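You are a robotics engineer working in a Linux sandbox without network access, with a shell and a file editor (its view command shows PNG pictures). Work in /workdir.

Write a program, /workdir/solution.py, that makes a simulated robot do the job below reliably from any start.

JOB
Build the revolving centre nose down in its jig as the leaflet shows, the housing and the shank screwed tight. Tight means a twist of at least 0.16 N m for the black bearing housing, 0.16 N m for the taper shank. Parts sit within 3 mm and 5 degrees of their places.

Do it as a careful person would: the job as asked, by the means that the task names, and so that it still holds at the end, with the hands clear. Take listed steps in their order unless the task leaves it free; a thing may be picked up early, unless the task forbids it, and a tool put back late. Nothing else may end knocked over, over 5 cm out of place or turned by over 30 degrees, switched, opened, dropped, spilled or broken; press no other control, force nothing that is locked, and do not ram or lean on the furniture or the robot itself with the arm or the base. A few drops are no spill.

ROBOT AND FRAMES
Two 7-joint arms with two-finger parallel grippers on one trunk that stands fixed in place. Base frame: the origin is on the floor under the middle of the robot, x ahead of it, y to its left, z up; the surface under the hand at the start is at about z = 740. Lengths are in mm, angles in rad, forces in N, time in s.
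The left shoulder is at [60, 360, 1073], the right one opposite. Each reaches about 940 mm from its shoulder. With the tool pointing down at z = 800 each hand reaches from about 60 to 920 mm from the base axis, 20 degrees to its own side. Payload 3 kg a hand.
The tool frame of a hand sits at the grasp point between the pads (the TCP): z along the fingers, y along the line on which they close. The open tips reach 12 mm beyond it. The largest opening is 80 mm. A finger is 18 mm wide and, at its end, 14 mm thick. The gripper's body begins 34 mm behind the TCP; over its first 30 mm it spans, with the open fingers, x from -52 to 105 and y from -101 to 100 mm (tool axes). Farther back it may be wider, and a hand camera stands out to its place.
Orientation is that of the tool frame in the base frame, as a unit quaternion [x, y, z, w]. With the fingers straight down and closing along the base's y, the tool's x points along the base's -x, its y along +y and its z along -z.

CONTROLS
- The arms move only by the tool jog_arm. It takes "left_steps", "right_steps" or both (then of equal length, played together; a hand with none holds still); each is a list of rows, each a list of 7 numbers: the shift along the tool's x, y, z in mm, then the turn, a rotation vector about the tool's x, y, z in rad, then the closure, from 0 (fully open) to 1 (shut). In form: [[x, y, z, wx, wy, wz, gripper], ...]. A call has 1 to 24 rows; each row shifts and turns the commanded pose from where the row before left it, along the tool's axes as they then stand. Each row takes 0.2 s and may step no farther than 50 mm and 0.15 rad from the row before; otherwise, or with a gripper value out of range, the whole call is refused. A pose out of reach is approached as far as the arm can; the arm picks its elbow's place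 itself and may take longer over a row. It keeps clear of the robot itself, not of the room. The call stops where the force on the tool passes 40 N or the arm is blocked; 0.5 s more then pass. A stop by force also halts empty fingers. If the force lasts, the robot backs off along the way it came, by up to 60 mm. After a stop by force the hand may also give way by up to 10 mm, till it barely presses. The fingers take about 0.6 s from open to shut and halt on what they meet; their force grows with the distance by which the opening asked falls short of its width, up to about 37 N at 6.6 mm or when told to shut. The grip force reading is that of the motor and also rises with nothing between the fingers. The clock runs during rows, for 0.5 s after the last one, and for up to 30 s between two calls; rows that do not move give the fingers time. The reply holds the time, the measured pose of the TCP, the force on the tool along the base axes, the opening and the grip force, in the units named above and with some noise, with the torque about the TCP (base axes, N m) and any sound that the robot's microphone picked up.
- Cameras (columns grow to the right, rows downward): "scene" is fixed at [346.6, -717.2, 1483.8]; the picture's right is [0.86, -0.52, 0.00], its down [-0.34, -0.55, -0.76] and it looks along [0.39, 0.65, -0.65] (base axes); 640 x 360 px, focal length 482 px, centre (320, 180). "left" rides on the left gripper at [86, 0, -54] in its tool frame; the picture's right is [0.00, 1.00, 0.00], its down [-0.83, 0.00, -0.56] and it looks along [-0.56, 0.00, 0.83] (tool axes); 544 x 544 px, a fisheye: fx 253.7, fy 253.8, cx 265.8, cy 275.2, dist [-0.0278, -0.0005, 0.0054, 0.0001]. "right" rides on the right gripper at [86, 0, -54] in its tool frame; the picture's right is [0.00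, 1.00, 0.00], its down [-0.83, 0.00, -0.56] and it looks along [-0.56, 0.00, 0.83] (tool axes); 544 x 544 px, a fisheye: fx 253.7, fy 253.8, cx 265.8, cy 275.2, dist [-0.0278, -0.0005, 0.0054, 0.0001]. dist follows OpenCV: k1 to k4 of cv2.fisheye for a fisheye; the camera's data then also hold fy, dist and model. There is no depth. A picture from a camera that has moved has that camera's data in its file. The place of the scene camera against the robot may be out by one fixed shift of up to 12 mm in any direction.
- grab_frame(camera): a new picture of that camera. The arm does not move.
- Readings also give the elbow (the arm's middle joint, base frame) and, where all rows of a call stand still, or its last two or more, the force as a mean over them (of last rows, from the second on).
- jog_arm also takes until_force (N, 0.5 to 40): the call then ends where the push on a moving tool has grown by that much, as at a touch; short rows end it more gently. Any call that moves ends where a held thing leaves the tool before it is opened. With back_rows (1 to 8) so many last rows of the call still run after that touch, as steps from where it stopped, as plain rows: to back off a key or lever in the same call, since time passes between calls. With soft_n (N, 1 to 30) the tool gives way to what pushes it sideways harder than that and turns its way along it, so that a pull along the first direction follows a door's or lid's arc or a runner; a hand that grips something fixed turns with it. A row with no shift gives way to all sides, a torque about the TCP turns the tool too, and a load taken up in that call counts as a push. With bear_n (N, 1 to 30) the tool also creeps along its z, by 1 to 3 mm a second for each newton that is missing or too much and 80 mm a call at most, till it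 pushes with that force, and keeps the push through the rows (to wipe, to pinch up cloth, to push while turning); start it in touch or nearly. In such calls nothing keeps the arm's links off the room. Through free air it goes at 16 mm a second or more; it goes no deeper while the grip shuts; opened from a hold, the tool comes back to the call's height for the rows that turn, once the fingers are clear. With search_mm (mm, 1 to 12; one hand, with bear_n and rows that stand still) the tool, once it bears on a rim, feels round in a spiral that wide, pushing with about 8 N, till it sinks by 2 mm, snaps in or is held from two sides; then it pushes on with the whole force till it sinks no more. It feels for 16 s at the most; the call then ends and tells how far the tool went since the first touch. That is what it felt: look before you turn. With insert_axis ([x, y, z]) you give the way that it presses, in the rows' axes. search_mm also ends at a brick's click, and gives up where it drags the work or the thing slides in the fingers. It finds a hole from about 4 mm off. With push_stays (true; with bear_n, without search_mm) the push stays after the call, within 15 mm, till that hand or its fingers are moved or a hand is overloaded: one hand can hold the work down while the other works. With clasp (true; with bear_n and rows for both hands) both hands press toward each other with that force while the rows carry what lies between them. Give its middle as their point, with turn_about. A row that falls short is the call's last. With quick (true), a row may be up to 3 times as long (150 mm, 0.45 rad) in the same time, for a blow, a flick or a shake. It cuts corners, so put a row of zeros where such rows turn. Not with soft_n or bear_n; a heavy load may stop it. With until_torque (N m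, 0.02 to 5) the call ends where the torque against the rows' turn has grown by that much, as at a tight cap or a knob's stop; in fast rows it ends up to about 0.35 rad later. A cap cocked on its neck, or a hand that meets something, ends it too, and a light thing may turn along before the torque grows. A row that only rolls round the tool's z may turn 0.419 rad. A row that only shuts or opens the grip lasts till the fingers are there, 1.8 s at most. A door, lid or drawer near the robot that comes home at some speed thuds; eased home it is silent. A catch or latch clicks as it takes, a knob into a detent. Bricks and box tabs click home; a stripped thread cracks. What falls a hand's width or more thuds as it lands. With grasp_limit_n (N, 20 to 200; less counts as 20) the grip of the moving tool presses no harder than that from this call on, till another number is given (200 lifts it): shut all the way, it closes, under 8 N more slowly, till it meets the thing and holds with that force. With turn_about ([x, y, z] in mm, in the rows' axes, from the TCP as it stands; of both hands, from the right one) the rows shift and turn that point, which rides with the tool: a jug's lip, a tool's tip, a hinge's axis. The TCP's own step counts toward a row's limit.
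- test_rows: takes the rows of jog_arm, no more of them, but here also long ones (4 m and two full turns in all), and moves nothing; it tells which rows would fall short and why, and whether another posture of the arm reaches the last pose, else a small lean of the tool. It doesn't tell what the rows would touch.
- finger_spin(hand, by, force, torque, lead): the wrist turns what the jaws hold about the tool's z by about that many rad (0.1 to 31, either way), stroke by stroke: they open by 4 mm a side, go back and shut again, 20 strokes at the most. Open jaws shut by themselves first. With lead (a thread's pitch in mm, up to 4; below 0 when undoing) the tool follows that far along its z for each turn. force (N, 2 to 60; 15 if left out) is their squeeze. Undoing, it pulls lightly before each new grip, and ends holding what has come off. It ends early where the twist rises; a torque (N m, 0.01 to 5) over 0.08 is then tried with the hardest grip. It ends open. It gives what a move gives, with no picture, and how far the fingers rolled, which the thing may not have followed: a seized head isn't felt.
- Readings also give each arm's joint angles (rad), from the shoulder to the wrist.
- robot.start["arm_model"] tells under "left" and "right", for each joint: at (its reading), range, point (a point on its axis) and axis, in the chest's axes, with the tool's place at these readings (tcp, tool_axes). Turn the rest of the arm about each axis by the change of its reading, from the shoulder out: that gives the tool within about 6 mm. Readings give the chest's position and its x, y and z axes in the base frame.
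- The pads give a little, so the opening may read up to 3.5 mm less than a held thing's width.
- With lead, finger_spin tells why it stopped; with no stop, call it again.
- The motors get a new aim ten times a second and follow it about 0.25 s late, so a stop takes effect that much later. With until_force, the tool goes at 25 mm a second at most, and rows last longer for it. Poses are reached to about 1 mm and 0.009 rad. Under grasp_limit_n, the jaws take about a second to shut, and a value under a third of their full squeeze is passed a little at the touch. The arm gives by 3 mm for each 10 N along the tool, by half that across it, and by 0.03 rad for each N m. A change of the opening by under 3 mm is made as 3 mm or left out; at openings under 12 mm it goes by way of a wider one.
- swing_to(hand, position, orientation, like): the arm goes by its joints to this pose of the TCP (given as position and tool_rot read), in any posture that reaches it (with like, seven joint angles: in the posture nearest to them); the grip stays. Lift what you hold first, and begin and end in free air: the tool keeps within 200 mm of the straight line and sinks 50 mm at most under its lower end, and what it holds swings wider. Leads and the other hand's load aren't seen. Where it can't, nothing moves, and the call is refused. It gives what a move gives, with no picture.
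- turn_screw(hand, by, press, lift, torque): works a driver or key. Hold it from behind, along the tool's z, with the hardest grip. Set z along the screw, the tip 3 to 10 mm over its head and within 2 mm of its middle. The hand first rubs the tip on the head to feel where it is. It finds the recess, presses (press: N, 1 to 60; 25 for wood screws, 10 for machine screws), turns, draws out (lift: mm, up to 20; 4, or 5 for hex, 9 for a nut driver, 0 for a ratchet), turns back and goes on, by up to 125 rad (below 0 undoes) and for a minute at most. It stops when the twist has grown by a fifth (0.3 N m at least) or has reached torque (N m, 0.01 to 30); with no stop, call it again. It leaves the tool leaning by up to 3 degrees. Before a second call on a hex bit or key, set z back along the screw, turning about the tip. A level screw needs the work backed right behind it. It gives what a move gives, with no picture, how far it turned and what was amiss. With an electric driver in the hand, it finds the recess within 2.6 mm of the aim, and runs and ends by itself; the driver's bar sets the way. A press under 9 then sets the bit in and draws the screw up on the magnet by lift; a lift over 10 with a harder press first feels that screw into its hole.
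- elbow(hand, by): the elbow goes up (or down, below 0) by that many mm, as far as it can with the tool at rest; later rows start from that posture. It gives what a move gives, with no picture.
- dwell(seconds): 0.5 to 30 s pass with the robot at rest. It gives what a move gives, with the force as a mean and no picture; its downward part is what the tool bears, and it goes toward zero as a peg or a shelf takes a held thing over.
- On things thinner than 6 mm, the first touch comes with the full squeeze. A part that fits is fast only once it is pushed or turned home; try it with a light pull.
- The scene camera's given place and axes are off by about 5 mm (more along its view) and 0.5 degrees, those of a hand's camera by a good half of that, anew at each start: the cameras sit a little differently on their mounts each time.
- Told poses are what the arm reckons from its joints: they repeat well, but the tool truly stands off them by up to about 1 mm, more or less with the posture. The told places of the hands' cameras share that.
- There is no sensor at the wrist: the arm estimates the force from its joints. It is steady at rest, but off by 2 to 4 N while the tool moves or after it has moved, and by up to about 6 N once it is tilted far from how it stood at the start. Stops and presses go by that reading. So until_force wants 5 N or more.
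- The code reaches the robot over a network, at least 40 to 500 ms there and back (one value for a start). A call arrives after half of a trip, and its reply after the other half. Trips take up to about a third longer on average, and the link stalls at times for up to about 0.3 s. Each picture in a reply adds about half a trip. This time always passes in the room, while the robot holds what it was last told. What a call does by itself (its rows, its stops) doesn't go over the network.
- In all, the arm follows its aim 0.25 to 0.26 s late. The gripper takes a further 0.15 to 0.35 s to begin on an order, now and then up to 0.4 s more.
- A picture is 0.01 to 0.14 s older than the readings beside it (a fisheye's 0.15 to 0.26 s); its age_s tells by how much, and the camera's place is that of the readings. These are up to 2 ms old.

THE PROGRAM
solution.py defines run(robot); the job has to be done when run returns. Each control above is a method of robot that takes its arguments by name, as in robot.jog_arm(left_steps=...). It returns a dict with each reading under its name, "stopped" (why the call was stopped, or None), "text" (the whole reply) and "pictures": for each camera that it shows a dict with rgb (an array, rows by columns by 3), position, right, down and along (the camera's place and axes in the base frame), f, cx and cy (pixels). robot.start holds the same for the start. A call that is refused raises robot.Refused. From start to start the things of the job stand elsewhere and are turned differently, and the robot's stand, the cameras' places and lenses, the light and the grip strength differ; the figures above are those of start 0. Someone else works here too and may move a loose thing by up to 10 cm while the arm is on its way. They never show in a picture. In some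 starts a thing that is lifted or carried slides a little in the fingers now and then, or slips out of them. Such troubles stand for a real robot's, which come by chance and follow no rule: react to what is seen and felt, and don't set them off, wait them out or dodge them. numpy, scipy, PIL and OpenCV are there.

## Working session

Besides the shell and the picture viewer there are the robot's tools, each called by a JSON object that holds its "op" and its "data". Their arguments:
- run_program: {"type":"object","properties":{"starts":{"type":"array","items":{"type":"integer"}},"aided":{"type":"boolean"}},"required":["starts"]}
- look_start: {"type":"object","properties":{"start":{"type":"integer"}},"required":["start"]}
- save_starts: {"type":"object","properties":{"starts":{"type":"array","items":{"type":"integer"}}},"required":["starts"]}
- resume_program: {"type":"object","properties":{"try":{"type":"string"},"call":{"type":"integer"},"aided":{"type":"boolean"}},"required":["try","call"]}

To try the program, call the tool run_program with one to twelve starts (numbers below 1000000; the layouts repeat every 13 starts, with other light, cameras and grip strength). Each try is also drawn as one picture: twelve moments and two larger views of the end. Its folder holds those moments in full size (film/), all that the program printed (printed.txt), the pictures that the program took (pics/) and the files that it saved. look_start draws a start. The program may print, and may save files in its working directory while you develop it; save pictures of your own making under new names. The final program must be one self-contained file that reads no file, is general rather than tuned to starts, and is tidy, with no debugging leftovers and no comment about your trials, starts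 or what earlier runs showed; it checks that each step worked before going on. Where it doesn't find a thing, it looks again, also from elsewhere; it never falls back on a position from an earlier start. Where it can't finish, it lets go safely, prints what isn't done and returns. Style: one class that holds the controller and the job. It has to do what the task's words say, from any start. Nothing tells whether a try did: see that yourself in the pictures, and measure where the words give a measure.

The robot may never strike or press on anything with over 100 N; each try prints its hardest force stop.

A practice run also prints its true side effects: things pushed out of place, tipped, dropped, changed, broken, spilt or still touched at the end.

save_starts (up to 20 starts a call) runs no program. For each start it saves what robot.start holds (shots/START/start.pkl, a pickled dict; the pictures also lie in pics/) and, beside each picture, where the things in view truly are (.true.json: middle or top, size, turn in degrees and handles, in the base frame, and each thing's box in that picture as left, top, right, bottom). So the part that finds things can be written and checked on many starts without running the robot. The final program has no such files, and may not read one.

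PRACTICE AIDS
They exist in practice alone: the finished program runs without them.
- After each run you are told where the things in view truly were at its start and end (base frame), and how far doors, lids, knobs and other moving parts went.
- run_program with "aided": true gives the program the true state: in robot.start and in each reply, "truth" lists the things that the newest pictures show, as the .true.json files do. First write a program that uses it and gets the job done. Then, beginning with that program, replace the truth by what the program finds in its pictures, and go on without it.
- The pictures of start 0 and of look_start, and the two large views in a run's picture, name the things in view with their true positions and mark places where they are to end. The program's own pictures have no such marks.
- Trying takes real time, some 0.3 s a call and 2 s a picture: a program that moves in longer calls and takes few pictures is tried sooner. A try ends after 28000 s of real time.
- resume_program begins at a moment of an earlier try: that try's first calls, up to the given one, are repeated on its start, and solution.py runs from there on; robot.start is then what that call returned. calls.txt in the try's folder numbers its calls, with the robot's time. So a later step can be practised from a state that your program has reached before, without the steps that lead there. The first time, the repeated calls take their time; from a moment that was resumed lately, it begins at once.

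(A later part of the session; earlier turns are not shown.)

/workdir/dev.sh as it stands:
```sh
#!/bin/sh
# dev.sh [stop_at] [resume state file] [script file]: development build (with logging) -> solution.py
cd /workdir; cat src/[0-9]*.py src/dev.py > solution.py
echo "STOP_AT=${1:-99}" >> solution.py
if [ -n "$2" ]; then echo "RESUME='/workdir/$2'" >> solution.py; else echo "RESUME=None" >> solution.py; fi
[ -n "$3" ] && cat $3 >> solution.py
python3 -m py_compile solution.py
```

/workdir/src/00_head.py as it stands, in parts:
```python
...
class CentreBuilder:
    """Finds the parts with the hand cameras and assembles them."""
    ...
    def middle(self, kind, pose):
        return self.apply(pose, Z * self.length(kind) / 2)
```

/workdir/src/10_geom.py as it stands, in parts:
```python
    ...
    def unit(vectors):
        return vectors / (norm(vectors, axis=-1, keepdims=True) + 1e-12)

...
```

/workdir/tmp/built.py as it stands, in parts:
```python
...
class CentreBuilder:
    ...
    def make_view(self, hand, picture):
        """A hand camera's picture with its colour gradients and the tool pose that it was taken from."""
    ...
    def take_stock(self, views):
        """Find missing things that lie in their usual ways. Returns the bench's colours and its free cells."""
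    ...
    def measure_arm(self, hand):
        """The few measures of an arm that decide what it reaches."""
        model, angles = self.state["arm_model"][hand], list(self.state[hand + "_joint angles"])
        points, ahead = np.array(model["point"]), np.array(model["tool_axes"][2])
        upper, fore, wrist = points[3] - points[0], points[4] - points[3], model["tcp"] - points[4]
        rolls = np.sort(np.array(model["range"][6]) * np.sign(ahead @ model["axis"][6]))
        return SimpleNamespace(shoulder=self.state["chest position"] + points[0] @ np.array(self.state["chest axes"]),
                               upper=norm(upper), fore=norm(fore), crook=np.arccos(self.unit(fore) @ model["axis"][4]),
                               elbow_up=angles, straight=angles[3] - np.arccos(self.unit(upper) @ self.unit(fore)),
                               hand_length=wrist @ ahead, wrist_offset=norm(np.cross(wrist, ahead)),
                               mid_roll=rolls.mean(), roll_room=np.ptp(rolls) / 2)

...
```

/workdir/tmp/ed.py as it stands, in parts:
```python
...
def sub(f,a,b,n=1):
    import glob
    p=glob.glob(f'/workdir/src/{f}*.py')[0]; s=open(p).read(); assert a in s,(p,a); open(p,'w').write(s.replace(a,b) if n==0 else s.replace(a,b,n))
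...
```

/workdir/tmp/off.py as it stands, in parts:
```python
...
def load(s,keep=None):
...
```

```bash
cd /workdir/tmp; cat ed.py; python3 - <<'E'
from ed import *
sub('40','''                               upper=norm(upper), fore=norm(fore), crook=np.arccos(self.unit(fore) @ model["axis"][4]),
''','''                               upper=norm(upper), fore=norm(fore),
                               crook=np.arccos(abs(self.unit(fore) @ model["axis"][4])),
''')
E
export OMP_NUM_THREADS=1; (python3 plan.py 1 2 3 4 5 6 > p1.txt &  python3 plan.py 7 8 9 10 11 12 > p2.txt; wait); cat p1.txt p2.txt
```

```text
import re
def sub(f,a,b,n=1):
    import glob
    p=glob.glob(f'/workdir/src/{f}*.py')[0]; s=open(p).read(); assert a in s,(p,a); open(p,'w').write(s.replace(a,b) if n==0 else s.replace(a,b,n))
def method(f,name,new):
    "replace (or delete) a whole method"
    import glob
    p=glob.glob(f'/workdir/src/{f}*.py')[0]; s=open(p).read()
    m=re.search(r'(    @staticmethod\n)?    def '+name+r'\(.*?\n\n(?=    def |    @|    # ---|\ndef |\Z)',s,re.S); assert m,name
    open(p,'w').write(s[:m.start()]+(new.strip('\n')+'\n\n' if new else '')+s[m.end():])
1 13s |nos R0>0 0.2|spi R45>-40 3.6|lar R0>0 0.2|spa R0>0 0.6|was L20>20 1.7|cag L20>20 1.7|was L20>20 1.7|sma L30>30 2.7|hou R17>-8L 3.7 R52>-45 3.7 R0>0 0.1|sha R41>-50 3.8 R0>0 0.5
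2 8s |nos L-10>-10 1.3|spi R-1>-1 0.4 R44>-40 3.0|lar L0>0 0.8|spa L0>0 0.8|was L0>0 0.9|cag L1>30 1.2|was L0>0 0.8|sma L15>15 1.4|hou R52>-45 4.2 tw1.6 R0>0 0.4|sha R12>2 1.4 R46>-45 3.6 R0>0 0.8
3 11s |nos R0>0 0.4|spi R28>-60 4.4|lar R0>0 0.4|spa L0>0 0.7|was L0>0 0.8|cag L1>30 1.2|was L0>0 0.7|sma R0>0 0.4|hou R2>2 1.0 R52>-45 3.7 R0>0 0.4|sha R1>1 0.7 R46>-45 3.5 R0>0 0.8
4 11s |nos R0>0 0.6 R0>0 0.2|spi L44>-40 3.3|lar R0>0 0.4|spa R15>15 1.3|was L20>20 1.7|cag L20>20 1.7|was L20>20 1.8|sma R25>25 2.0|hou R52>-45 3.8 R0>0 0.1|sha R32>-60 4.8 R0>0 0.5
5 12s |nos R0>0 0.1|spi R-8>-2 1.1 R44>-40 3.0|lar R0>0 0.1|spa R0>0 0.1|was L30>30 2.4|cag L5>30 2.0|was R15>15 1.4|sma L30>30 2.3|hou L-28>-32 4.0 R52>-45 3.7 R0>0 0.1|sha R8>2 0.8 R46>-45 3.6 R0>0 0.5
6 9s |nos R0>0 0.2|spi R35>-50 3.5|lar R15>15 1.3|spa R20>20 2.3|was L30>30 2.4|cag L-10>-30 2.6|was R15>15 1.4|sma R0>0 0.1|hou R52>-45 4.1 tw1.6 R0>0 0.1|sha R1>1 0.2 R46>-45 3.5 R0>0 0.5
7 9s |nos R0>0 0.8|spi R-24>60 4.4|lar R30>30 2.3|spa L30>30 3.1|was L30>30 2.4|cag L30>30 2.6|was R15>15 1.4|sma R0>0 0.1|hou R52>-45 3.9 R0>0 0.1|sha R6>6 1.7 R46>-45 3.5 R0>0 0.4
8 11s |nos R0>0 0.4|spi R34>-50 3.4|lar L0>0 0.7|spa L0>0 0.7|was L0>0 0.8|cag L1>30 1.2|was L0>0 0.7|sma L25>25 2.1|hou R-13>-13 1.4 R52>-45 3.8 R0>0 0.4|sha R1>1 0.3 R46>-45 3.5 R0>0 0.8
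9 14s  early larg R15>15 2.1|nos R0>0 0.5|spi R39>-45 3.2|lar R0>0 0.4|spa L0>0 0.6|was L0>0 0.8|cag L-14>15 1.1|was L0>0 0.7|sma R0>0 0.3|hou R2>2 0.2 R52>-45 3.7 R0>0 0.4|sha R41>-50 3.5 R0>0 0.8
10 11s |nos R0>0 0.3|spi R-24>-21 2.5 R44>-40 3.0|lar R0>0 0.1|spa L20>20 1.6|was L20>20 1.7|cag L20>20 1.8|was L20>20 1.7|sma R0>0 0.5|hou L52>-45 4.1 tw1.5 R0>0 0.1|sha R-14>-14 1.3 R46>-45 3.5 R0>0 0.5
11 9s |nos R0>0 0.1|spi R39>-45 3.1|lar L20>20 1.7|spa R0>0 0.2|was L20>20 1.7|cag L20>20 1.8|was L20>20 1.8|sma L30>30 2.5|hou R20>2 1.6 R52>-45 3.7 R0>0 0.1|sha R46>-45 3.6 R0>0 0.5
12 13s |nos R0>0 0.2|spi R44>-40 3.0|lar R0>0 0.1|spa R20>20 1.8|was R30>30 2.5|cag R20>20 1.7|was R10>10 1.1|sma R-5>-5 1.1|hou R-33>-7L 3.5 R52>-45 3.7 R0>0 0.1|sha R1>1 0.2 R46>-45 3.6 R0>0 0.4
```

```bash
cd /workdir; ./dev.sh
```

```text
(no output)
```

{"op": "run_program", "data": {"starts": [3,12,1,4,6,7], "aided": true}}

```text
start 3: the program ran to its end; ended at 1459 s after 474 calls; force stops 0; side effects: none; picture: runs/017_start3/film.png
truly, at the start (base frame, mm): bronze nose ring middle [643.0, -187.0, 751.0], turned 134.0 degrees; pointed spindle middle [810.0, -163.0, 756.0], turned -70.0 degrees; large ball bearing middle [668.0, -71.0, 745.0], turned -63.0 degrees; bronze spacer middle [692.0, 199.0, 745.0], turned 166.0 degrees; black thrust washer middle [805.0, 290.0, 762.0], turned -90.0 degrees; ball cage middle [805.0, 220.0, 762.0], turned -90.0 degrees; black thrust washer middle [805.0, 150.0, 762.0], turned -90.0 degrees; small ball bearing middle [629.0, 52.0, 744.0], turned 15.0 degrees; black bearing housing middle [700.0, -281.0, 764.0], turned 78.0 degrees; taper shank middle [851.0, -319.0, 751.0], turned 13.0 degrees
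truly, at the end (base frame, mm): bronze nose ring middle [770.0, -10.0, 787.0], turned 89.0 degrees; pointed spindle middle [770.0, -10.0, 799.0], turned -54.0 degrees; large ball bearing middle [770.0, -10.0, 807.0], turned -54.0 degrees; bronze spacer middle [770.0, -10.0, 818.0], turned 164.0 degrees; small ball bearing middle [770.0, -10.0, 840.0], turned -40.0 degrees; black bearing housing middle [770.0, -10.0, 826.0], turned -60.0 degrees; taper shank middle [770.0, -10.0, 894.0], turned -56.0 degrees
[82 d1] the right hand was stopped on its way: stopped in row 4 (right hand): the held thing left the tool; the comman
[193 d5] the left hand was stopped on its way: stopped in row 12 (left hand): the held thing left the tool; the command
[221 d5] the fingers did not close on the cage
[296 d7] the right hand was stopped on its way: stopped in row 9 (right hand): the held thing left the tool; the comman
the centre is built; the housing and the shank are tight
done 10 calls 474 real 1764s

start 12: the program ran to its end; ended at 844 s after 308 calls; force stops 1, the hardest at 40 N; side effects: none; picture: runs/017_start12/film.png
truly, at the start (base frame, mm): bronze nose ring middle [635.0, 145.0, 751.0], turned 71.0 degrees; pointed spindle middle [635.0, -337.0, 756.0], turned 120.0 degrees; large ball bearing middle [710.0, -70.0, 745.0], turned 113.0 degrees; bronze spacer middle [748.0, 127.0, 745.0], turned -136.0 degrees; black thrust washer middle [805.0, 90.0, 762.0], turned -90.0 degrees; ball cage middle [805.0, 20.0, 762.0], turned -90.0 degrees; black thrust washer middle [805.0, -50.0, 762.0], turned -90.0 degrees; small ball bearing middle [828.0, -130.0, 744.0], turned -100.0 degrees; black bearing housing middle [936.0, -214.0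, 764.0], turned 122.0 degrees; taper shank middle [802.0, -344.0, 751.0], turned 16.0 degrees
truly, at the end (base frame, mm): bronze nose ring middle [770.0, -211.0, 787.0], turned 88.0 degrees; pointed spindle middle [770.0, -210.0, 799.0], turned 161.0 degrees; large ball bearing middle [770.0, -211.0, 807.0], turned 95.0 degrees; bronze spacer middle [770.0, -210.0, 818.0], turned 147.0 degrees; black thrust washer middle [770.0, -210.0, 825.0], turned -177.0 degrees; ball cage middle [770.0, -210.0, 829.0], turned -155.0 degrees; black thrust washer middle [770.0, -210.0, 834.0], turned -147.0 degrees; small ball bearing middle [770.0, -210.0, 840.0], turned -96.0 degrees; black bearing housing middle [770.0, -211.0, 826.0], turned -25.0 degrees; taper shank middle [770.0, -211.0, 894.0], turned -98.0 degrees
the centre is built; the housing and the shank are tight
done 10 calls 308 real 1167s

start 1: the program ran to its end; ended at 874 s after 304 calls; force stops 0; side effects: none; picture: runs/017_start1/film.png
truly, at the start (base frame, mm): bronze nose ring middle [594.0, -56.0, 751.0], turned 144.0 degrees; pointed spindle middle [686.0, -127.0, 756.0], turned 6.0 degrees; large ball bearing middle [655.0, 88.0, 745.0], turned 24.0 degrees; bronze spacer middle [748.0, 27.0, 745.0], turned -59.0 degrees; black thrust washer middle [805.0, 190.0, 762.0], turned -90.0 degrees; ball cage middle [805.0, 120.0, 762.0], turned -90.0 degrees; black thrust washer middle [805.0, 50.0, 762.0], turned -90.0 degrees; small ball bearing middle [907.0, 167.0, 744.0], turned 36.0 degrees; black bearing housing middle [872.0, -87.0, 764.0], turned 122.0 degrees; taper shank middle [648.0, -196.0, 751.0], turned -101.0 degrees
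truly, at the end (base frame, mm): bronze nose ring middle [770.0, -110.0, 787.0], turned 89.0 degrees; pointed spindle middle [770.0, -110.0, 799.0], turned -155.0 degrees; large ball bearing middle [770.0, -110.0, 807.0], turned 6.0 degrees; black thrust washer middle [770.0, -110.0, 834.0], turned -123.0 degrees; small ball bearing middle [770.0, -110.0, 840.0], turned 22.0 degrees; black bearing housing middle [770.0, -110.0, 826.0], turned -40.0 degrees; taper shank middle [770.0, -110.0, 894.0], turned -85.0 degrees
the centre is built; the housing and the shank are tight
done 10 calls 304 real 1135s

start 4: the program ran to its end; ended at 904 s after 312 calls; force stops 0; side effects: none; picture: runs/017_start4/film.png
truly, at the start (base frame, mm): bronze nose ring middle [740.0, -255.0, 751.0], turned 164.0 degrees; pointed spindle middle [708.0, -209.0, 756.0], turned 79.0 degrees; large ball bearing middle [828.0, -242.0, 745.0], turned -158.0 degrees; bronze spacer middle [724.0, 104.0, 745.0], turned 1.0 degrees; black thrust washer middle [805.0, 190.0, 762.0], turned -90.0 degrees; ball cage middle [805.0, 120.0, 762.0], turned -90.0 degrees; black thrust washer middle [805.0, 50.0, 762.0], turned -90.0 degrees; small ball bearing middle [894.0, -177.0, 744.0], turned -30.0 degrees; black bearing housing middle [641.0, 4.0, 764.0], turned 111.0 degrees; taper shank middle [709.0, -511.0, 751.0], turned -167.0 degrees
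truly, at the end (base frame, mm): bronze nose ring middle [770.0, -111.0, 787.0], turned -92.0 degrees; pointed spindle middle [770.0, -110.0, 799.0], turned -131.0 degrees; large ball bearing middle [770.0, -110.0, 807.0], turned -136.0 degrees; bronze spacer middle [770.0, -111.0, 818.0], turned -28.0 degrees; black thrust washer middle [770.0, -110.0, 825.0], turned -144.0 degrees; ball cage middle [770.0, -110.0, 829.0], turned -144.0 degrees; black thrust washer middle [770.0, -110.0, 834.0], turned -124.0 degrees; small ball bearing middle [770.0, -110.0, 840.0], turned -64.0 degrees; black bearing housing middle [770.0, -111.0, 826.0], turned -71.0 degrees; taper shank middle [770.0, -111.0, 894.0], turned -88.0 degrees
the centre is built; the housing and the shank are tight
done 10 calls 312 real 1413s

start 6: the program ran to its end; ended at 930 s after 299 calls; force stops 1, the hardest at 40 N; side effects: none; picture: runs/017_start6/film.png
truly, at the start (base frame, mm): bronze nose ring middle [615.0, 76.0, 751.0], turned 88.0 degrees; pointed spindle middle [707.0, -249.0, 756.0], turned 62.0 degrees; large ball bearing middle [731.0, 103.0, 745.0], turned 2.0 degrees; bronze spacer middle [881.0, -145.0, 745.0], turned 103.0 degrees; black thrust washer middle [805.0, 140.0, 762.0], turned -90.0 degrees; ball cage middle [805.0, 50.0, 757.0], turned -84.0 degrees; black thrust washer middle [805.0, 0.0, 762.0], turned -90.0 degrees; small ball bearing middle [637.0, -115.0, 744.0], turned -28.0 degrees; black bearing housing middle [595.0, -223.0, 764.0], turned -108.0 degrees; taper shank middle [810.0, -308.0, 751.0], turned 117.0 degrees
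truly, at the end (base frame, mm): bronze nose ring middle [770.0, -160.0, 787.0], turned 88.0 degrees; pointed spindle middle [770.0, -160.0, 799.0], turned -153.0 degrees; large ball bearing middle [770.0, -160.0, 807.0], turned -43.0 degrees; bronze spacer middle [770.0, -160.0, 818.0], turned 66.0 degrees; black thrust washer middle [770.0, -160.0, 825.0], turned -114.0 degrees; ball cage middle [770.0, -161.0, 829.0], turned -37.0 degrees; black thrust washer middle [770.0, -160.0, 834.0], turned -143.0 degrees; black bearing housing middle [770.0, -160.0, 826.0], turned -61.0 degrees; taper shank middle [770.0, -160.0, 894.0], turned -114.0 degrees
the centre is built; the housing and the shank are tight
done 10 calls 299 real 1309s

start 7: the program ran to its end; ended at 922 s after 297 calls; force stops 0; side effects: none; picture: runs/017_start7/film.png
truly, at the start (base frame, mm): bronze nose ring middle [847.0, -253.0, 751.0], turned 152.0 degrees; pointed spindle middle [688.0, -231.0, 756.0], turned -26.0 degrees; large ball bearing middle [709.0, 206.0, 745.0], turned 147.0 degrees; bronze spacer middle [865.0, 94.0, 745.0], turned -145.0 degrees; black thrust washer middle [805.0, 140.0, 762.0], turned -90.0 degrees; ball cage middle [809.0, 94.0, 750.0], turned -90.0 degrees; black thrust washer middle [805.0, 0.0, 762.0], turned -90.0 degrees; small ball bearing middle [654.0, -108.0, 744.0], turned 177.0 degrees; black bearing housing middle [673.0, -341.0, 764.0], turned 114.0 degrees; taper shank middle [854.0, -574.0, 751.0], turned -10.0 degrees
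truly, at the end (base frame, mm): bronze nose ring middle [770.0, -161.0, 787.0], turned -91.0 degrees; pointed spindle middle [770.0, -160.0, 799.0], turned 46.0 degrees; large ball bearing middle [770.0, -160.0, 807.0], turned 65.0 degrees; black thrust washer middle [770.0, -161.0, 825.0], turned -132.0 degrees; ball cage middle [770.0, -160.0, 829.0], turned -173.0 degrees; black thrust washer middle [770.0, -160.0, 834.0], turned -151.0 degrees; small ball bearing middle [770.0, -161.0, 840.0], turned 145.0 degrees; black bearing housing middle [770.0, -161.0, 826.0], turned -62.0 degrees; taper shank middle [770.0, -161.0, 894.0], turned -80.0 degrees
the centre is built; the housing and the shank are tight
done 10 calls 297 real 1131s
```

View /workdir/runs/017_start3/film.png

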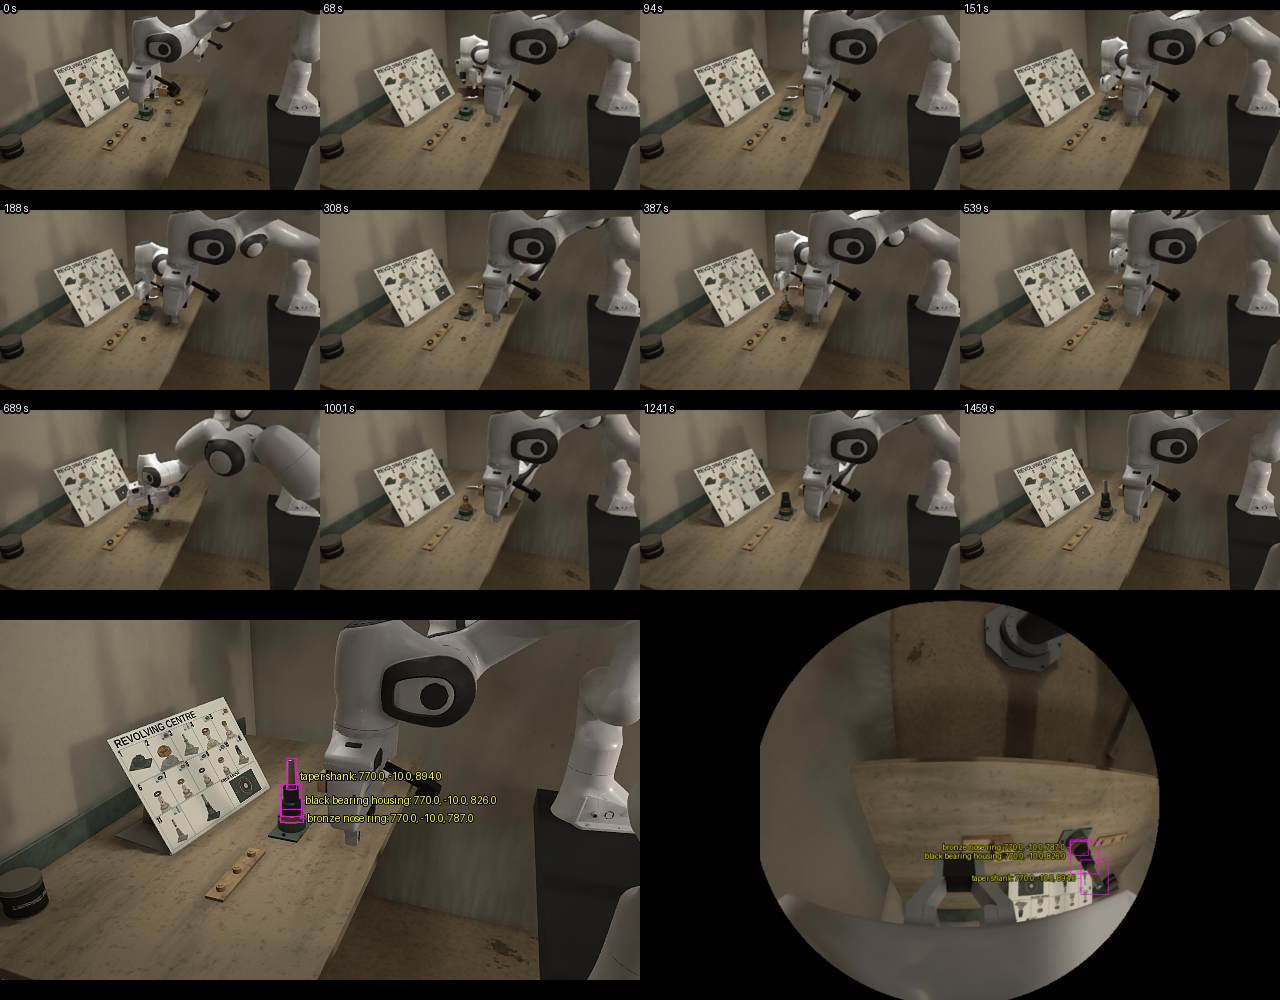

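```bash
cd /workdir; cat tmp/lg.sh; grep -n '!!' runs/017_start*/log.txt | cut -c1-260
```

```text
#!/bin/sh
# lg.sh run [from] [to]: the telling lines of a dev log
grep -E "fit#|plan|\{|##|<|STOP|!!" /workdir/runs/$1/log.txt | sed -n "${2:-1},${3:-999}p" | sed "s/'until_force'/uf/; s/, 'insert_axis'[^}]*//; s/the [a-z]* tool went since the first touch/went/; s/  */ /g; s/'//g" | cut -c1-${W:-170}
runs/017_start1/log.txt:327:  !! grip changed [-0.22  0.   -1.5 ] [-0.    1.57  0.  ]
runs/017_start1/log.txt:441:  !! grip changed [ 1.88 -0.03 -2.86] [0.   0.86 0.  ]
runs/017_start12/log.txt:459:  !! grip changed [ 0.86  0.01 -3.07] [-0.   -0.55 -0.  ]
runs/017_start3/log.txt:18:  !! leads spacer 36s [ 805 -279  752]57d 0.33 [ 752 -250  807]76d 0.32 [ 765 -248  801]76d 0.28 [ 659 -177  764]80d 0.26
runs/017_start3/log.txt:63:  !! leads spacer 9s [ 800 -255  752]63d 0.32 [ 800 -267  753]63d 0.26 [ 722 -329  774]77d 0.25 [ 929 -150  757]46d 0.22
runs/017_start3/log.txt:129:  !! trouble the right hand was stopped on its way: stopped in row 4 (right hand): the held thing left the tool; the comman
runs/017_start3/log.txt:153:  !! leads spindle 97s [ 750 -200  756]84d 0.42 [722  27 760]59d 0.31 [723 -54 758]59d 0.27 [712   1 773]60d 0.25
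runs/017_start3/log.txt:317:  !! trouble the left hand was stopped on its way: stopped in row 12 (left hand): the held thing left the tool; the command
runs/017_start3/log.txt:339:  !! leads cage 27s [776 224 758]62d 0.70 [788  93 742]9d 0.66 [776 149 757]63d 0.55 [818 181 757]56d 0.55
runs/017_start3/log.txt:363:  !! trouble the fingers did not close on the cage
runs/017_start3/log.txt:389:  !! leads cage 26s [788  93 742]3d 0.69 [778 151 760]68d 0.54 [779 222 760]70d 0.54 [781 242 759]68d 0.54
runs/017_start3/log.txt:485:  !! trouble the right hand was stopped on its way: stopped in row 9 (right hand): the held thing left the tool; the comman
runs/017_start3/log.txt:508:  !! leads small bearing 35s [680  27 744]3d 0.66 [794  34 758]48d 0.54 [967 132 755]35d 0.52 [726 -13 754]59d 0.51
runs/017_start3/log.txt:577:  !! grip changed [ 0.16 -0.    3.52] [-0.    8.14 -0.  ]
runs/017_start3/log.txt:719:  !! grip changed [ 1.55 -0.02 -2.5 ] [-0.   -1.01 -0.  ]
runs/017_start4/log.txt:45:  !! grip changed [-0.04 -0.03  4.09] [0. 0. 0.]
runs/017_start6/log.txt:437:  !! grip changed [ 1.04 -0.01 -1.91] [-0.   -1.68 -0.  ]
runs/017_start7/log.txt:79:  !! grip changed [-4.34  0.    1.9 ] [ 0.   -0.34 -0.  ]
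```

```bash
cd /workdir; sed -n '15,20p;60,66p;84,135p' runs/017_start3/log.txt | cut -c1-330
```

```text
    13 L 11  t28 [721.0, 100.2, 980.7] 0d F [-1.3, 0.2, -0.4] gap 80.0 0.1   
    14 look left
stock leafl[1018   -8  873]1.00 jig[770 -10 760]0.73 block[ 759 -306  766]0.77 rack[806 220 751]0.71 large[668 -72 746]0.85 nose [ 642 -189  751]0.68 housi[ 701 -282  764]0.59 shank[ 850 -319  751]0.56 spind[ 809 -163  756]0.38 washe[806 150 762]0.83 washe[806 290 762]0.79 cage[693 199 742]0.69 small[630  51 744]0.64 missing ['s
  !! leads spacer 36s [ 805 -279  752]57d 0.33 [ 752 -250  807]76d 0.32 [ 765 -248  801]76d 0.28 [ 659 -177  764]80d 0.26
 > follow_up
    15 L 16  t63 [479.2, 388.0, 1029.5] 0d F [0.5, -0.4, 0.8] gap 80.0 0.0   
    43 L 9  t117 [769.5, 110.2, 940.3] 0d F [-1.5, 0.3, 0.2] gap 80.0 0.0   
    44 look left
stock leafl[1018   -8  873]1.00 jig[770 -10 760]0.73 block[ 759 -306  766]0.77 rack[806 220 751]0.71 large[668 -72 746]0.85 nose [ 642 -189  751]0.68 housi[ 701 -282  764]0.59 shank[ 850 -319  751]0.56 spind[ 809 -163  756]0.38 washe[806 150 762]0.83 washe[806 290 762]0.79 cage[693 199 742]0.69 small[630  51 744]0.64 missing ['s
  !! leads spacer 9s [ 800 -255  752]63d 0.32 [ 800 -267  753]63d 0.26 [ 722 -329  774]77d 0.25 [ 929 -150  757]46d 0.22
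 > follow_up
    45 L 18  t133 [481.0, 389.9, 1029.6] 0d F [-1.0, -1.5, 0.8] gap 80.0 0.0   
    46 R 23  t139 [836.4, -196.3, 818.3] 0d F [2.5, 0.9, -0.9] gap 80.0 0.0   
  fit#17 nose ring [ 643.44 -186.77  751.  ] d [1.44 1.98 0.  ] tilt 0.0 score 0.74 true [643.0, -187.0, 751.0] tilt 0 yaw 134.0
  fit#18 nose ring [ 643.39 -186.72  750.56] d [-0.04  0.06 -0.44] tilt 0.0 score 0.74 true [643.0, -187.0, 751.0] tilt 0 yaw 134.0
  plan 0.6s right 0>0 w50 cost 0.4 final True
 > pick
    59 R 6  t166 [643.0, -186.2, 803.6] 0d F [-0.6, -1.3, 0.0] gap 59.0 0.0   
    60 R 10 {'until_force': 8} t169 [643.6, -186.8, 758.3] 0d F [0.9, 0.1, 0.1] gap 59.0 0.1   
    61 R 2  t171 [643.6, -186.8, 758.4] 0d F [-0.1, -0.2, 0.6] gap 49.9 29.5   
    62 R 4  t172 [643.7, -187.4, 803.4] 0d F [1.2, 0.3, -5.4] gap 49.9 30.2   
 > put
    63 R 15  t176 [770.4, -10.5, 815.6] 0d F [2.0, -0.5, -3.7] gap 49.9 29.7   
 > lower
 > aim
    64 look right
  <expect [769.93 -10.03 807.8 ]
  fit#19 nose ring [769.93 -10.03 808.12] d [ 0.   -0.01  0.32] tilt 0.5 score 0.62 true [770.0, -11.0, 808.0] tilt 1 yaw 90.0
  fit#20 nose ring [769.93 -10.02 808.06] d [-0.    0.01  0.26] tilt 0.5 score 0.63 true [770.0, -11.0, 808.0] tilt 1 yaw 90.0
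    65 R 2  t178 [770.1, -10.6, 807.1] 0d F [1.0, -1.1, -2.9] gap 49.9 30.7   
    66 R 5 {'until_force': 7} t180 [770.2, -10.1, 794.2] 0d F [1.8, -1.9, -2.5] gap 49.9 29.5 STOP row 5: TOUCH  
 > let_go
    67 R 2  t182 [770.3, -10.0, 794.3] 0d F [2.3, -0.5, -0.9] gap 58.9 0.1   
    68 R 4  t184 [769.6, -10.5, 839.1] 0d F [0.7, 1.9, -2.8] gap 58.9 0.0   
 < put False
 > check_seat
 > press
    69 R 16  t188 [769.8, -10.2, 832.6] 0d F [2.2, -1.6, 0.0] gap 25.9 0.1   
    70 R 7 {'until_force': 12} t190 [770.5, -10.0, 810.5] 0d F [2.0, 0.4, 1.6] gap 25.9 0.1 STOP row 7: TOUCH  
    71 R 2  t192 [770.0, -11.2, 831.6] 0d F [0.2, 1.0, -2.8] gap 25.9 0.0   
 < press -0.06149266879253901
## state71 done=1
 > inspect
    72 R 24  t198 [726.7, -112.4, 832.6] 24d F [1.8, 0.3, 0.0] gap 22.9 0.0   
    73 R 7  t200 [719.7, -130.0, 806.2] 28d F [2.3, -3.1, -0.5] gap 22.9 0.1   
    74 look right
    75 R 7  t203 [784.6, -157.1, 805.8] 28d F [0.3, -0.9, -1.4] gap 22.9 0.2   
    76 look right
  fit#21 spindle [ 810.08 -162.06  756.  ] d [1.32 0.58 0.  ] tilt 84.0 score 0.38 true [810.0, -163.0, 756.0] tilt 84 yaw -70.0
  fit#22 spindle [ 810.14 -162.17  755.83] d [ 0.05 -0.1  -0.17] tilt 84.0 score 0.38 true [810.0, -163.0, 756.0] tilt 84 yaw -70.0
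  plan 1.2s right 31>60 w14.5 cost 4.7 final True
 > pick
    78 R 5  t207 [784.0, -153.9, 806.4] 31d F [1.8, -1.5, 0.6] gap 22.9 0.2   
    79 R 10 {'until_force': 8} t210 [790.7, -167.9, 763.4] 31d F [1.4, -1.2, 0.6] gap 22.9 0.1   
    80 R 2  t212 [790.8, -168.0, 763.8] 30d F [0.1, -0.9, 1.0] gap 14.5 30.4   
    81 R 4  t213 [784.1, -154.0, 806.2] 30d F [2.6, -0.5, -2.3] gap 14.5 29.8   
 > put
    82 R 24  t215 [784.5, -154.6, 863.7] 31d F [1.5, 0.1, -0.2] gap 0.0 23.2 STOP row 4: the held thing left the tool  
  !! trouble the right hand was stopped on its way: stopped in row 4 (right hand): the held thing left the tool; the comman
 > recover
 > let_go
    83 R 2  t217 [784.5, -154.5, 863.8] 31d F [0.1, 0.4, 0.1] gap 24.0 0.1   
    84 R 3  t218 [777.4, -140.5, 905.6] 31d F [1.9, -2.7, -0.8] gap 24.0 0.1   
## state84 done=1
 > survey
```

```bash
cd /workdir; sed -n '305,420p' runs/017_start3/log.txt | grep -v look | cut -c1-200
```

```text
    186 L 6  t503 [806.6, 220.2, 809.7] 1d F [-1.4, -0.5, 0.2] gap 36.6 0.1   
  fit#42 cage [805.08 219.55 762.3 ] d [-1.85 -1.11 20.  ] tilt 0.0 score 0.83 true [805.0, 220.0, 762.0] tilt 0 yaw -90.0
  fit#43 cage [805.27 219.5  762.1 ] d [ 0.19 -0.05 -0.2 ] tilt 0.0 score 0.83 true [805.0, 220.0, 762.0] tilt 0 yaw -90.0
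  plan 0.6s left 0>0 w28 cost 0.8 final True
 > pick
    189 L 15  t508 [806.0, 220.0, 815.1] 0d F [-0.8, -0.3, 0.9] gap 36.6 0.1   
    190 L 9 {'until_force': 8} t511 [804.9, 219.7, 770.6] 0d F [-1.1, 0.1, -0.5] gap 36.6 0.0   
    191 L 2  t512 [804.9, 219.6, 770.6] 0d F [-1.1, 0.2, -0.5] gap 26.6 30.1   
    192 L 4  t514 [805.0, 219.5, 814.4] 0d F [-1.4, -0.9, -0.9] gap 26.6 30.0   
 > put
    193 L 18  t517 [781.7, 66.5, 894.5] 0d F [-0.4, -0.3, -0.3] gap 0.0 23.4 STOP row 12: the held thing left the tool  heard: thud
  !! trouble the left hand was stopped on its way: stopped in row 12 (left hand): the held thing left the tool; the command
 > recover
 > let_go
    194 L 2  t519 [781.6, 66.6, 894.5] 0d F [-0.4, -0.6, 0.5] gap 37.0 0.0   
    195 L 4  t521 [781.5, 66.7, 939.1] 0d F [-0.4, 0.3, 2.1] gap 37.0 0.0   
## state195 done=5
 > survey
    196 R 2  t523 [479.6, -389.0, 1029.4] 0d F [1.9, 1.4, -1.4] gap 80.0 0.0   
    197 L 19  t528 [480.4, 388.6, 1029.9] 0d F [-0.6, -0.7, 0.3] gap 37.0 0.1   
    198 R 13  t531 [719.8, -519.9, 980.3] 0d F [0.7, 0.4, 0.6] gap 80.0 0.1   
    200 R 11  t535 [719.7, -299.7, 978.4] 0d F [0.0, -2.3, 0.4] gap 80.0 0.1   
    202 R 11  t539 [718.9, -80.0, 979.2] 1d F [1.3, -0.9, -1.3] gap 80.0 0.0   
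    204 L 2  t541 [480.5, 388.3, 1029.9] 0d F [0.9, -0.2, 0.8] gap 80.0 0.1   
    205 R 17  t545 [479.4, -388.2, 1029.9] 0d F [1.8, -0.3, -1.0] gap 80.0 0.0   
    206 L 13  t549 [719.7, 320.1, 980.7] 0d F [0.3, -0.3, 1.0] gap 80.0 0.1   
    208 L 11  t552 [721.0, 100.0, 981.1] 0d F [-0.3, 0.6, 0.6] gap 80.0 0.1   
stock leafl[1018   -8  873]1.00 jig[770 -10 760]0.73 block[ 759 -306  766]0.77 rack[806 220 751]0.71 work[770 -10 794]1.00 housi[ 701 -281  764]0.57 shank[ 850 -319  751]0.56 washe[805 290 762]0.81 sm
  !! leads cage 27s [776 224 758]62d 0.70 [788  93 742]9d 0.66 [776 149 757]63d 0.55 [818 181 757]56d 0.55
 > follow_up
    210 L 16  t587 [811.6, 163.7, 823.3] 0d F [-1.9, 0.1, 0.3] gap 80.0 0.1   
    212 L 7  t590 [775.6, 224.3, 823.1] 0d F [-1.5, -0.6, 1.1] gap 80.0 0.0   
  fit#44 cage [797.35 221.79 756.7 ] d [21.33 -2.31 14.4 ] tilt 29.0 score 0.14 true [788.0, 93.0, 742.0] tilt 0 yaw -97.0
  fit#45 cage [800.86 220.94 756.64] d [ 3.51 -0.85 -0.06] tilt 31.5 score 0.23 true [788.0, 93.0, 742.0] tilt 0 yaw -97.0
  fit#46 cage [779.49 235.86 759.43] d [ 3.46 11.76  4.43] tilt 78.3 score 0.39 true [788.0, 93.0, 742.0] tilt 0 yaw -97.0
  fit#47 cage [779.46 234.91 759.33] d [-0.03 -0.95 -0.1 ] tilt 79.2 score 0.40 true [788.0, 93.0, 742.0] tilt 0 yaw -97.0
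 > inspect
    214 L 20  t599 [707.9, 239.7, 812.9] 20d F [-0.5, -0.2, -0.6] gap 36.8 0.0   
    216 L 6  t602 [776.8, 238.5, 813.8] 19d F [-0.3, 0.1, 1.0] gap 36.8 0.1   
  fit#48 cage [801.31 219.79 756.7 ] d [ 21.85 -15.12  14.4 ] tilt 29.0 score 0.26 true [788.0, 93.0, 742.0] tilt 0 yaw -97.0
  fit#49 cage [801.32 219.69 756.76] d [ 0.01 -0.1   0.06] tilt 30.8 score 0.26 true [788.0, 93.0, 742.0] tilt 0 yaw -97.0
  fit#50 cage [792.33 243.29 758.15] d [12.88  8.37  3.15] tilt 43.3 score 0.25 true [788.0, 93.0, 742.0] tilt 0 yaw -97.0
  fit#51 cage [793.52 242.33 759.29] d [ 1.19 -0.96  1.13] tilt 43.3 score 0.27 true [788.0, 93.0, 742.0] tilt 0 yaw -97.0
  plan 1.0s left 1>30 w28 cost 1.6 final True
 > pick
    219 L 20  t609 [802.4, 220.4, 810.4] 1d F [-0.4, -1.7, 0.2] gap 36.8 0.0   
    220 L 10 {'until_force': 8} t612 [802.0, 220.5, 763.8] 1d F [-2.4, -0.6, 0.3] gap 36.8 0.0   
    221 L 2  t614 [803.7, 221.6, 763.4] 1d F [4.5, -0.7, -0.5] gap 19.6 29.8   
  !! trouble the fingers did not close on the cage
 > recover
 > let_go
    222 L 2  t616 [803.7, 221.6, 763.4] 1d F [-1.9, -1.6, -0.6] gap 23.6 0.2   
    223 L 4  t618 [801.8, 221.1, 808.2] 1d F [-0.1, -0.2, 0.7] gap 23.6 0.1   
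## state223 done=5
 > survey
    224 R 2  t619 [479.8, -387.9, 1030.0] 0d F [1.2, -0.5, -1.6] gap 80.0 0.0   
    225 L 21  t624 [482.3, 391.3, 1031.4] 1d F [-0.4, 0.6, 0.8] gap 23.6 0.1   
    226 R 16  t628 [770.1, -550.3, 940.8] 0d F [0.6, -0.8, -0.4] gap 80.0 0.0   
    228 R 9  t631 [769.8, -400.2, 940.3] 0d F [0.6, -0.3, -1.4] gap 80.0 0.1   
    230 R 9  t634 [770.0, -239.9, 938.7] 0d F [0.5, -1.2, -1.2] gap 80.0 0.1   
    232 R 9  t637 [770.0, -89.9, 939.4] 0d F [2.9, 1.0, -1.5] gap 80.0 0.1   
    234 L 2  t640 [482.1, 391.0, 1031.3] 1d F [-0.3, -0.4, 0.0] gap 79.9 0.1   
    235 R 18  t645 [481.1, -390.0, 1029.8] 0d F [1.3, 0.7, -0.1] gap 80.0 0.1   
    236 L 15  t648 [770.8, 429.8, 940.6] 0d F [0.0, -0.9, 0.3] gap 79.9 0.1   
    238 L 9  t652 [769.9, 260.3, 940.5] 0d F [-0.5, -0.3, 0.8] gap 79.9 0.0   
    240 L 9  t655 [769.9, 109.3, 939.6] 0d F [0.1, -0.1, -0.6] gap 79.9 0.0   
stock leafl[1018   -8  873]1.00 jig[770 -10 760]0.73 block[ 759 -306  766]0.77 rack[806 220 751]0.71 work[770 -10 794]1.00 housi[ 699 -281  764]0.69 shank[ 851 -320  751]0.52 washe[806 290 762]0.90 sm
  !! leads cage 26s [788  93 742]3d 0.69 [778 151 760]68d 0.54 [779 222 760]70d 0.54 [781 242 759]68d 0.54
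 > follow_up
    242 L 15  t689 [727.6, 58.5, 807.6] 0d F [0.6, 2.0, 0.3] gap 79.9 0.1   
    244 L 6  t692 [788.3, 93.2, 806.9] 0d F [-1.0, -0.4, 1.3] gap 79.9 0.1   
  fit#52 cage [788.13  93.45 742.3 ] d [-0.17  0.32  0.  ] tilt 0.0 score 0.79 true [788.0, 93.0, 742.0] tilt 0 yaw -97.0
  fit#53 cage [788.09  93.55 742.12] d [-0.04  0.1  -0.18] tilt 0.0 score 0.79 true [788.0, 93.0, 742.0] tilt 0 yaw -97.0
  fit#54 cage [788.38  93.3  741.77] d [  0.07   0.17 -13.23] tilt 1.7 score 0.79 true [788.0, 93.0, 742.0] tilt 0 yaw -97.0
  fit#55 cage [788.38  93.3  741.76] d [ 0.01 -0.   -0.01] tilt 1.9 score 0.79 true [788.0, 93.0, 742.0] tilt 0 yaw -97.0
 > inspect
    246 L 7  t699 [721.9, 69.2, 796.2] 0d F [-0.2, 1.0, 0.5] gap 36.6 0.1   
    248 L 7  t702 [788.2, 92.9, 795.9] 0d F [-0.4, -0.4, -0.6] gap 36.6 0.0   
  fit#56 cage [787.89  93.82 742.3 ] d [-0.2   0.28  0.  ] tilt 0.0 score 0.78 true [788.0, 93.0, 742.0] tilt 0 yaw -97.0
  fit#57 cage [787.69  94.06 742.23] d [-0.21  0.24 -0.07] tilt 0.0 score 0.78 true [788.0, 93.0, 742.0] tilt 0 yaw -97.0
  fit#58 cage [787.74  94.04 742.46] d [ -0.36   0.49 -12.54] tilt 3.0 score 0.78 true [788.0, 93.0, 742.0] tilt 0 yaw -97.0
  fit#59 cage [787.75  94.05 742.39] d [ 0.01  0.01 -0.07] tilt 3.3 score 0.77 true [788.0, 93.0, 742.0] tilt 0 yaw -97.0
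  plan 1.2s left 0>0 w28 cost 0.9 final True
 > pick
    251 L 5  t706 [787.5, 94.9, 795.8] 0d F [0.3, -0.2, 0.2] gap 36.6 0.1   
    252 L 9 {'until_force': 8} t709 [788.5, 93.8, 752.1] 0d F [-0.9, 0.7, 2.6] gap 36.5 0.2   
    253 L 2  t710 [788.8, 93.6, 752.1] 0d F [-1.7, 0.2, 3.9] gap 26.6 30.1   
    254 L 4  t712 [788.3, 94.3, 795.6] 0d F [0.5, -0.7, -1.0] gap 26.6 30.2   
 > put
    255 L 12  t715 [770.1, -10.3, 874.9] 0d F [-0.6, 0.5, 0.2] gap 26.6 30.5   
 > lower
 > aim
  fit#60 work [769.92  -9.78 793.86] d [-0.04  0.57  0.  ] tilt 0.0 score 0.60 
    257 L 2  t717 [769.8, -10.4, 867.9] 0d F [0.2, 1.0, 0.7] gap 26.6 30.4   
```

```bash
cd /workdir; sed -n '19,84p' runs/017_start3/log.txt | grep -E "fit|stock|>|##" | cut -c1-420; grep -n "^stock" runs/017_start*/log.txt | grep -v start3 | cut -c1-420
```

```text
 > follow_up
  fit#0 spacer [ 798.43 -293.88  745.  ] d [ -6.6  -14.49   0.  ] tilt 0.0 score 0.02 true [692.0, 199.0, 745.0] tilt 0 yaw 166.0
  fit#1 spacer [ 798.54 -293.5   745.  ] d [ 0.11  0.38 -0.  ] tilt 0.0 score 0.03 true [692.0, 199.0, 745.0] tilt 0 yaw 166.0
  fit#2 spacer [ 796.12 -278.36  752.42] d [-8.91  1.03 -2.58] tilt 89.7 score 0.13 true [692.0, 199.0, 745.0] tilt 0 yaw 166.0
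  fit#3 spacer [ 795.99 -278.73  753.71] d [-0.13 -0.37  1.29] tilt 89.7 score 0.13 true [692.0, 199.0, 745.0] tilt 0 yaw 166.0
  fit#4 spacer [ 767.84 -271.56  745.  ] d [ 16.26 -22.05   0.  ] tilt 0.0 score 0.12 true [692.0, 199.0, 745.0] tilt 0 yaw 166.0
  fit#5 spacer [ 763.91 -273.32  745.  ] d [-3.92 -1.76 -0.  ] tilt 0.0 score 0.27 true [692.0, 199.0, 745.0] tilt 0 yaw 166.0
  fit#6 spacer [ 754.1  -249.08  802.77] d [ 2.52  0.43 47.77] tilt 88.2 score 0.15 true [692.0, 199.0, 745.0] tilt 0 yaw 166.0
  fit#7 spacer [ 753.04 -249.7   800.86] d [-1.06 -0.62 -1.91] tilt 88.0 score 0.18 true [692.0, 199.0, 745.0] tilt 0 yaw 166.0
  fit#8 spacer [ 755.39 -270.2   745.  ] d [-10.11 -22.13   0.  ] tilt 0.0 score 0.19 true [692.0, 199.0, 745.0] tilt 0 yaw 166.0
  fit#9 spacer [ 754.82 -272.78  745.  ] d [-0.57 -2.58 -0.  ] tilt 0.0 score 0.18 true [692.0, 199.0, 745.0] tilt 0 yaw 166.0
  fit#10 spacer [ 768.84 -246.75  805.24] d [ 3.34  1.32 50.24] tilt 68.5 score 0.06 true [692.0, 199.0, 745.0] tilt 0 yaw 166.0
  fit#11 spacer [ 769.08 -246.92  806.74] d [ 0.24 -0.17  1.5 ] tilt 67.5 score 0.07 true [692.0, 199.0, 745.0] tilt 0 yaw 166.0
stock leafl[1018   -8  873]1.00 jig[770 -10 760]0.73 block[ 759 -306  766]0.77 rack[806 220 751]0.71 large[668 -72 746]0.85 nose [ 642 -189  751]0.68 housi[ 701 -282  764]0.59 shank[ 850 -319  751]0.56 spind[ 809 -163  756]0.38 washe[806 150 762]0.83 washe[806 290 762]0.79 cage[693 199 742]0.69 small[630  51 744]0.64 missing ['spacer']
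 > follow_up
  fit#12 spacer [ 793.46 -263.03  745.  ] d [-6.44 -8.5   0.  ] tilt 0.0 score 0.10 true [692.0, 199.0, 745.0] tilt 0 yaw 166.0
  fit#13 spacer [ 794.28 -261.78  744.99] d [ 0.81  1.26 -0.01] tilt 0.0 score 0.06 true [692.0, 199.0, 745.0] tilt 0 yaw 166.0
  fit#14 spacer [ 791.93 -260.7   750.21] d [-7.97 -6.17 -4.79] tilt 87.2 score 0.50 true [692.0, 199.0, 745.0] tilt 0 yaw 166.0
  fit#15 spacer [ 791.91 -260.87  749.86] d [-0.01 -0.17 -0.35] tilt 87.2 score 0.50 true [692.0, 199.0, 745.0] tilt 0 yaw 166.0
  fit#16 jig [769.96 -10.34 760.21] d [ 0.07 -0.22 -0.14] tilt 0.0 score 0.67 
 > inspect
  fit#17 nose ring [ 643.44 -186.77  751.  ] d [1.44 1.98 0.  ] tilt 0.0 score 0.74 true [643.0, -187.0, 751.0] tilt 0 yaw 134.0
runs/017_start1/log.txt:17:stock leafl[1080 -130  873]1.00 jig[ 770 -110  760]0.70 block[ 760 -406  766]0.74 rack[802 120 751]0.72 large[654  88 746]0.87 nose [593 -56 751]0.79 housi[869 -87 764]0.60 shank[ 650 -197  751]0.40 spind[ 686 -127  756]0.39 washe[803 190 762]0.86 washe[803  50 762]0.84 space[747  27 745]0.78 small[905 167 744]0.65 cage[806 119 757]0.49 missing []
runs/017_start12/log.txt:17:stock leafl[1067 -256  873]1.00 jig[ 768 -212  760]0.76 block[ 758 -506  766]0.82 rack[803  19 751]0.65 large[710 -70 746]0.86 nose [635 144 751]0.78 housi[ 933 -216  764]0.55 shank[ 800 -346  751]0.60 spind[ 634 -338  756]0.31 washe[805  90 762]0.79 washe[803 -52 762]0.79 space[748 127 745]0.71 small[ 827 -131  744]0.65 cage[808  22 750]0.44 missing []
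runs/017_start4/log.txt:17:stock leafl[1067   -9  873]1.00 jig[ 771 -111  760]0.74 block[ 760 -406  766]0.81 rack[807 118 751]0.68 large[ 828 -243  746]0.87 nose [ 740 -256  751]0.69 housi[642   3 764]0.67 shank[ 709 -509  751]0.42 spind[ 708 -211  756]0.32 washe[807 188 762]0.84 washe[807  48 762]0.77 space[726 102 745]0.75 small[ 894 -179  744]0.58 cage[808 118 757]0.44 missing []
runs/017_start6/log.txt:17:stock leafl[1026 -197  873]1.00 jig[ 771 -160  760]0.73 block[ 760 -455  766]0.80 rack[806  70 751]0.71 large[732 103 746]0.87 nose [617  76 751]0.77 housi[ 596 -223  764]0.73 shank[ 806 -311  751]0.52 spind[ 707 -248  756]0.23 washe[806 140 762]0.88 washe[806   0 762]0.87 space[ 882 -145  745]0.74 small[ 638 -114  744]0.67 cage[805  51 757]0.51 missing []
runs/017_start7/log.txt:17:stock leafl[ 971 -115  873]1.00 jig[ 769 -163  760]0.69 block[ 759 -458  766]0.75 rack[804  67 751]0.68 large[708 204 746]0.81 nose [ 847 -255  751]0.66 housi[ 672 -343  764]0.61 shank[ 853 -577  751]0.50 spind[ 688 -233  756]0.35 washe[804 138 762]0.84 washe[804  -3 762]0.77 space[864  92 745]0.73 small[ 653 -110  744]0.59 cage[807  93 750]0.39 missing []
```

```bash
cd /workdir; cat tmp/det.py; cat tmp/show.py; python3 tmp/show.py runs/017_start3 3 544 10 12 14 2>&1 | tail -3; grep -n look runs/017_start3/log.txt | head -8
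```

```text
from off import *
for s in [int(a) for a in sys.argv[1:]]:
    v,W,T=load(s,('survey',)); t=time.time()
    c,f=v.take_stock(W)
    o=f'{s} {time.time()-t:.0f}s '
    for th in v.things:
        m=v.middle(th.kind,th.pose)
        if th.kind in ORDER: o+=f"{th.kind[:4]} {min(norm(m-t['centre']) for k,t in T if k==th.kind):.0f} {th.score:.2f}|"
    print(o.replace('0.','.'),len(v.things),flush=True)
    for k in v.missing().elements():
        t=time.time(); L=list(v.leads(W,c,f,k)); print(k,f'{time.time()-t:.0f}s',[(v.middle(k,l.pose).round(),round(l.score,2)) for l in L[:4]],[t['centre'] for n,t in T if n==k]); v.things.append(L[0])
    pickle.dump(v.things,open(f'things{s}.pkl','wb'))
# show.py run_dir cols size [x0,y0,x1,y1] n n n ... : hand pictures of a dev run by call number -> tmp/a.png
import sys,pickle,cv2,numpy as np
d=pickle.load(open(sys.argv[1]+'/shots.pkl','rb')); cols,S=int(sys.argv[2]),int(sys.argv[3]); a=sys.argv[4:]; box=(0,0,544,544)
if ',' in a[0]: box=tuple(map(int,a.pop(0).split(',')))
ims=[]
for s in d['shots']:
    if str(s['n']) in a:
        im=np.ascontiguousarray(np.asarray(s['picture']['rgb'])[box[1]:box[3],box[0]:box[2],::-1]); im=cv2.resize(im,(S,S*im.shape[0]//im.shape[1]),interpolation=cv2.INTER_CUBIC)
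        cv2.putText(im,str(s['n']),(3,14),0,.5,(0,255,255),1); ims.append(im)
ims+=[ims[0]*0]*(-len(ims)%cols)
cv2.imwrite('/workdir/tmp/a.png',np.vstack([np.hstack(ims[i:i+cols]) for i in range(0,len(ims),cols)]))
6:    4 look right
8:    6 look right
10:    8 look right
14:    12 look left
16:    14 look left
22:    17 look right
24:    19 look right
30:    21 look right
```

```bash
cd /workdir/tmp; cat > shots.py <<'E'
from off import *
def load_run(run,lo=0,hi=14):
    d=pickle.load(open(f'/workdir/runs/{run}/shots.pkl','rb'))
    st=pickle.load(open('/workdir/shots/1/start.pkl','rb')); v=CentreBuilder(SimpleNamespace(start=st))
    v.mount,v.told_mount=d['mount'],d['told']; W=[]
    for s in d['shots']:
        if lo<=s['n']<=hi:
            v.state[s['hand']+'_finger_gap']=s['gap']; w=v.make_view(s['hand'],s['picture']); w.n=s['n']; w.truth=s['truth']; W.append(w)
    return v,W
E
cat > f3.py <<'E'
from shots import *
v,W=load_run(sys.argv[1])
old=CentreBuilder.finding
def fin(kind,pose,score=1.0,tumbled=False):
    if score>.28 and kind in('cage','spacer','washer','small bearing'): print(kind,v.middle(kind,pose).round(),round(score,2))
    return old(kind,pose,score,tumbled)
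v.finding=fin
v.take_stock(W)
E
OMP_NUM_THREADS=1 python3 f3.py 017_start3; cd ..; python3 tmp/show.py runs/017_start3 2 700 150,150,420,420 12 14
```

```text
small bearing [630.  51. 744.] 0.64
small bearing [630.  51. 744.] 0.64
small bearing [630.  51. 744.] 0.64
small bearing [630.  51. 744.] 0.64
small bearing [630.  52. 744.] 0.64
small bearing [633.  53. 744.] 0.49
cage [ 785. -259.  742.] 0.37
cage [693. 199. 742.] 0.67
cage [ 785. -259.  742.] 0.37
cage [693. 199. 742.] 0.69
cage [693. 200. 742.] 0.69
cage [691. 200. 742.] 0.62
cage [807. 150. 757.] 0.31
cage [807. 221. 757.] 0.46
cage [807. 290. 757.] 0.36
cage [805. 296. 757.] 0.28
spacer [693. 200. 745.] 0.68
spacer [693. 200. 745.] 0.69
spacer [693. 200. 745.] 0.69
washer [630.  51. 742.] 0.36
washer [630.  51. 742.] 0.36
washer [630.  51. 742.] 0.36
washer [630.  51. 742.] 0.36
washer [630.  51. 742.] 0.36
washer [630.  51. 742.] 0.36
washer [806. 150. 762.] 0.83
washer [806. 290. 762.] 0.79
```

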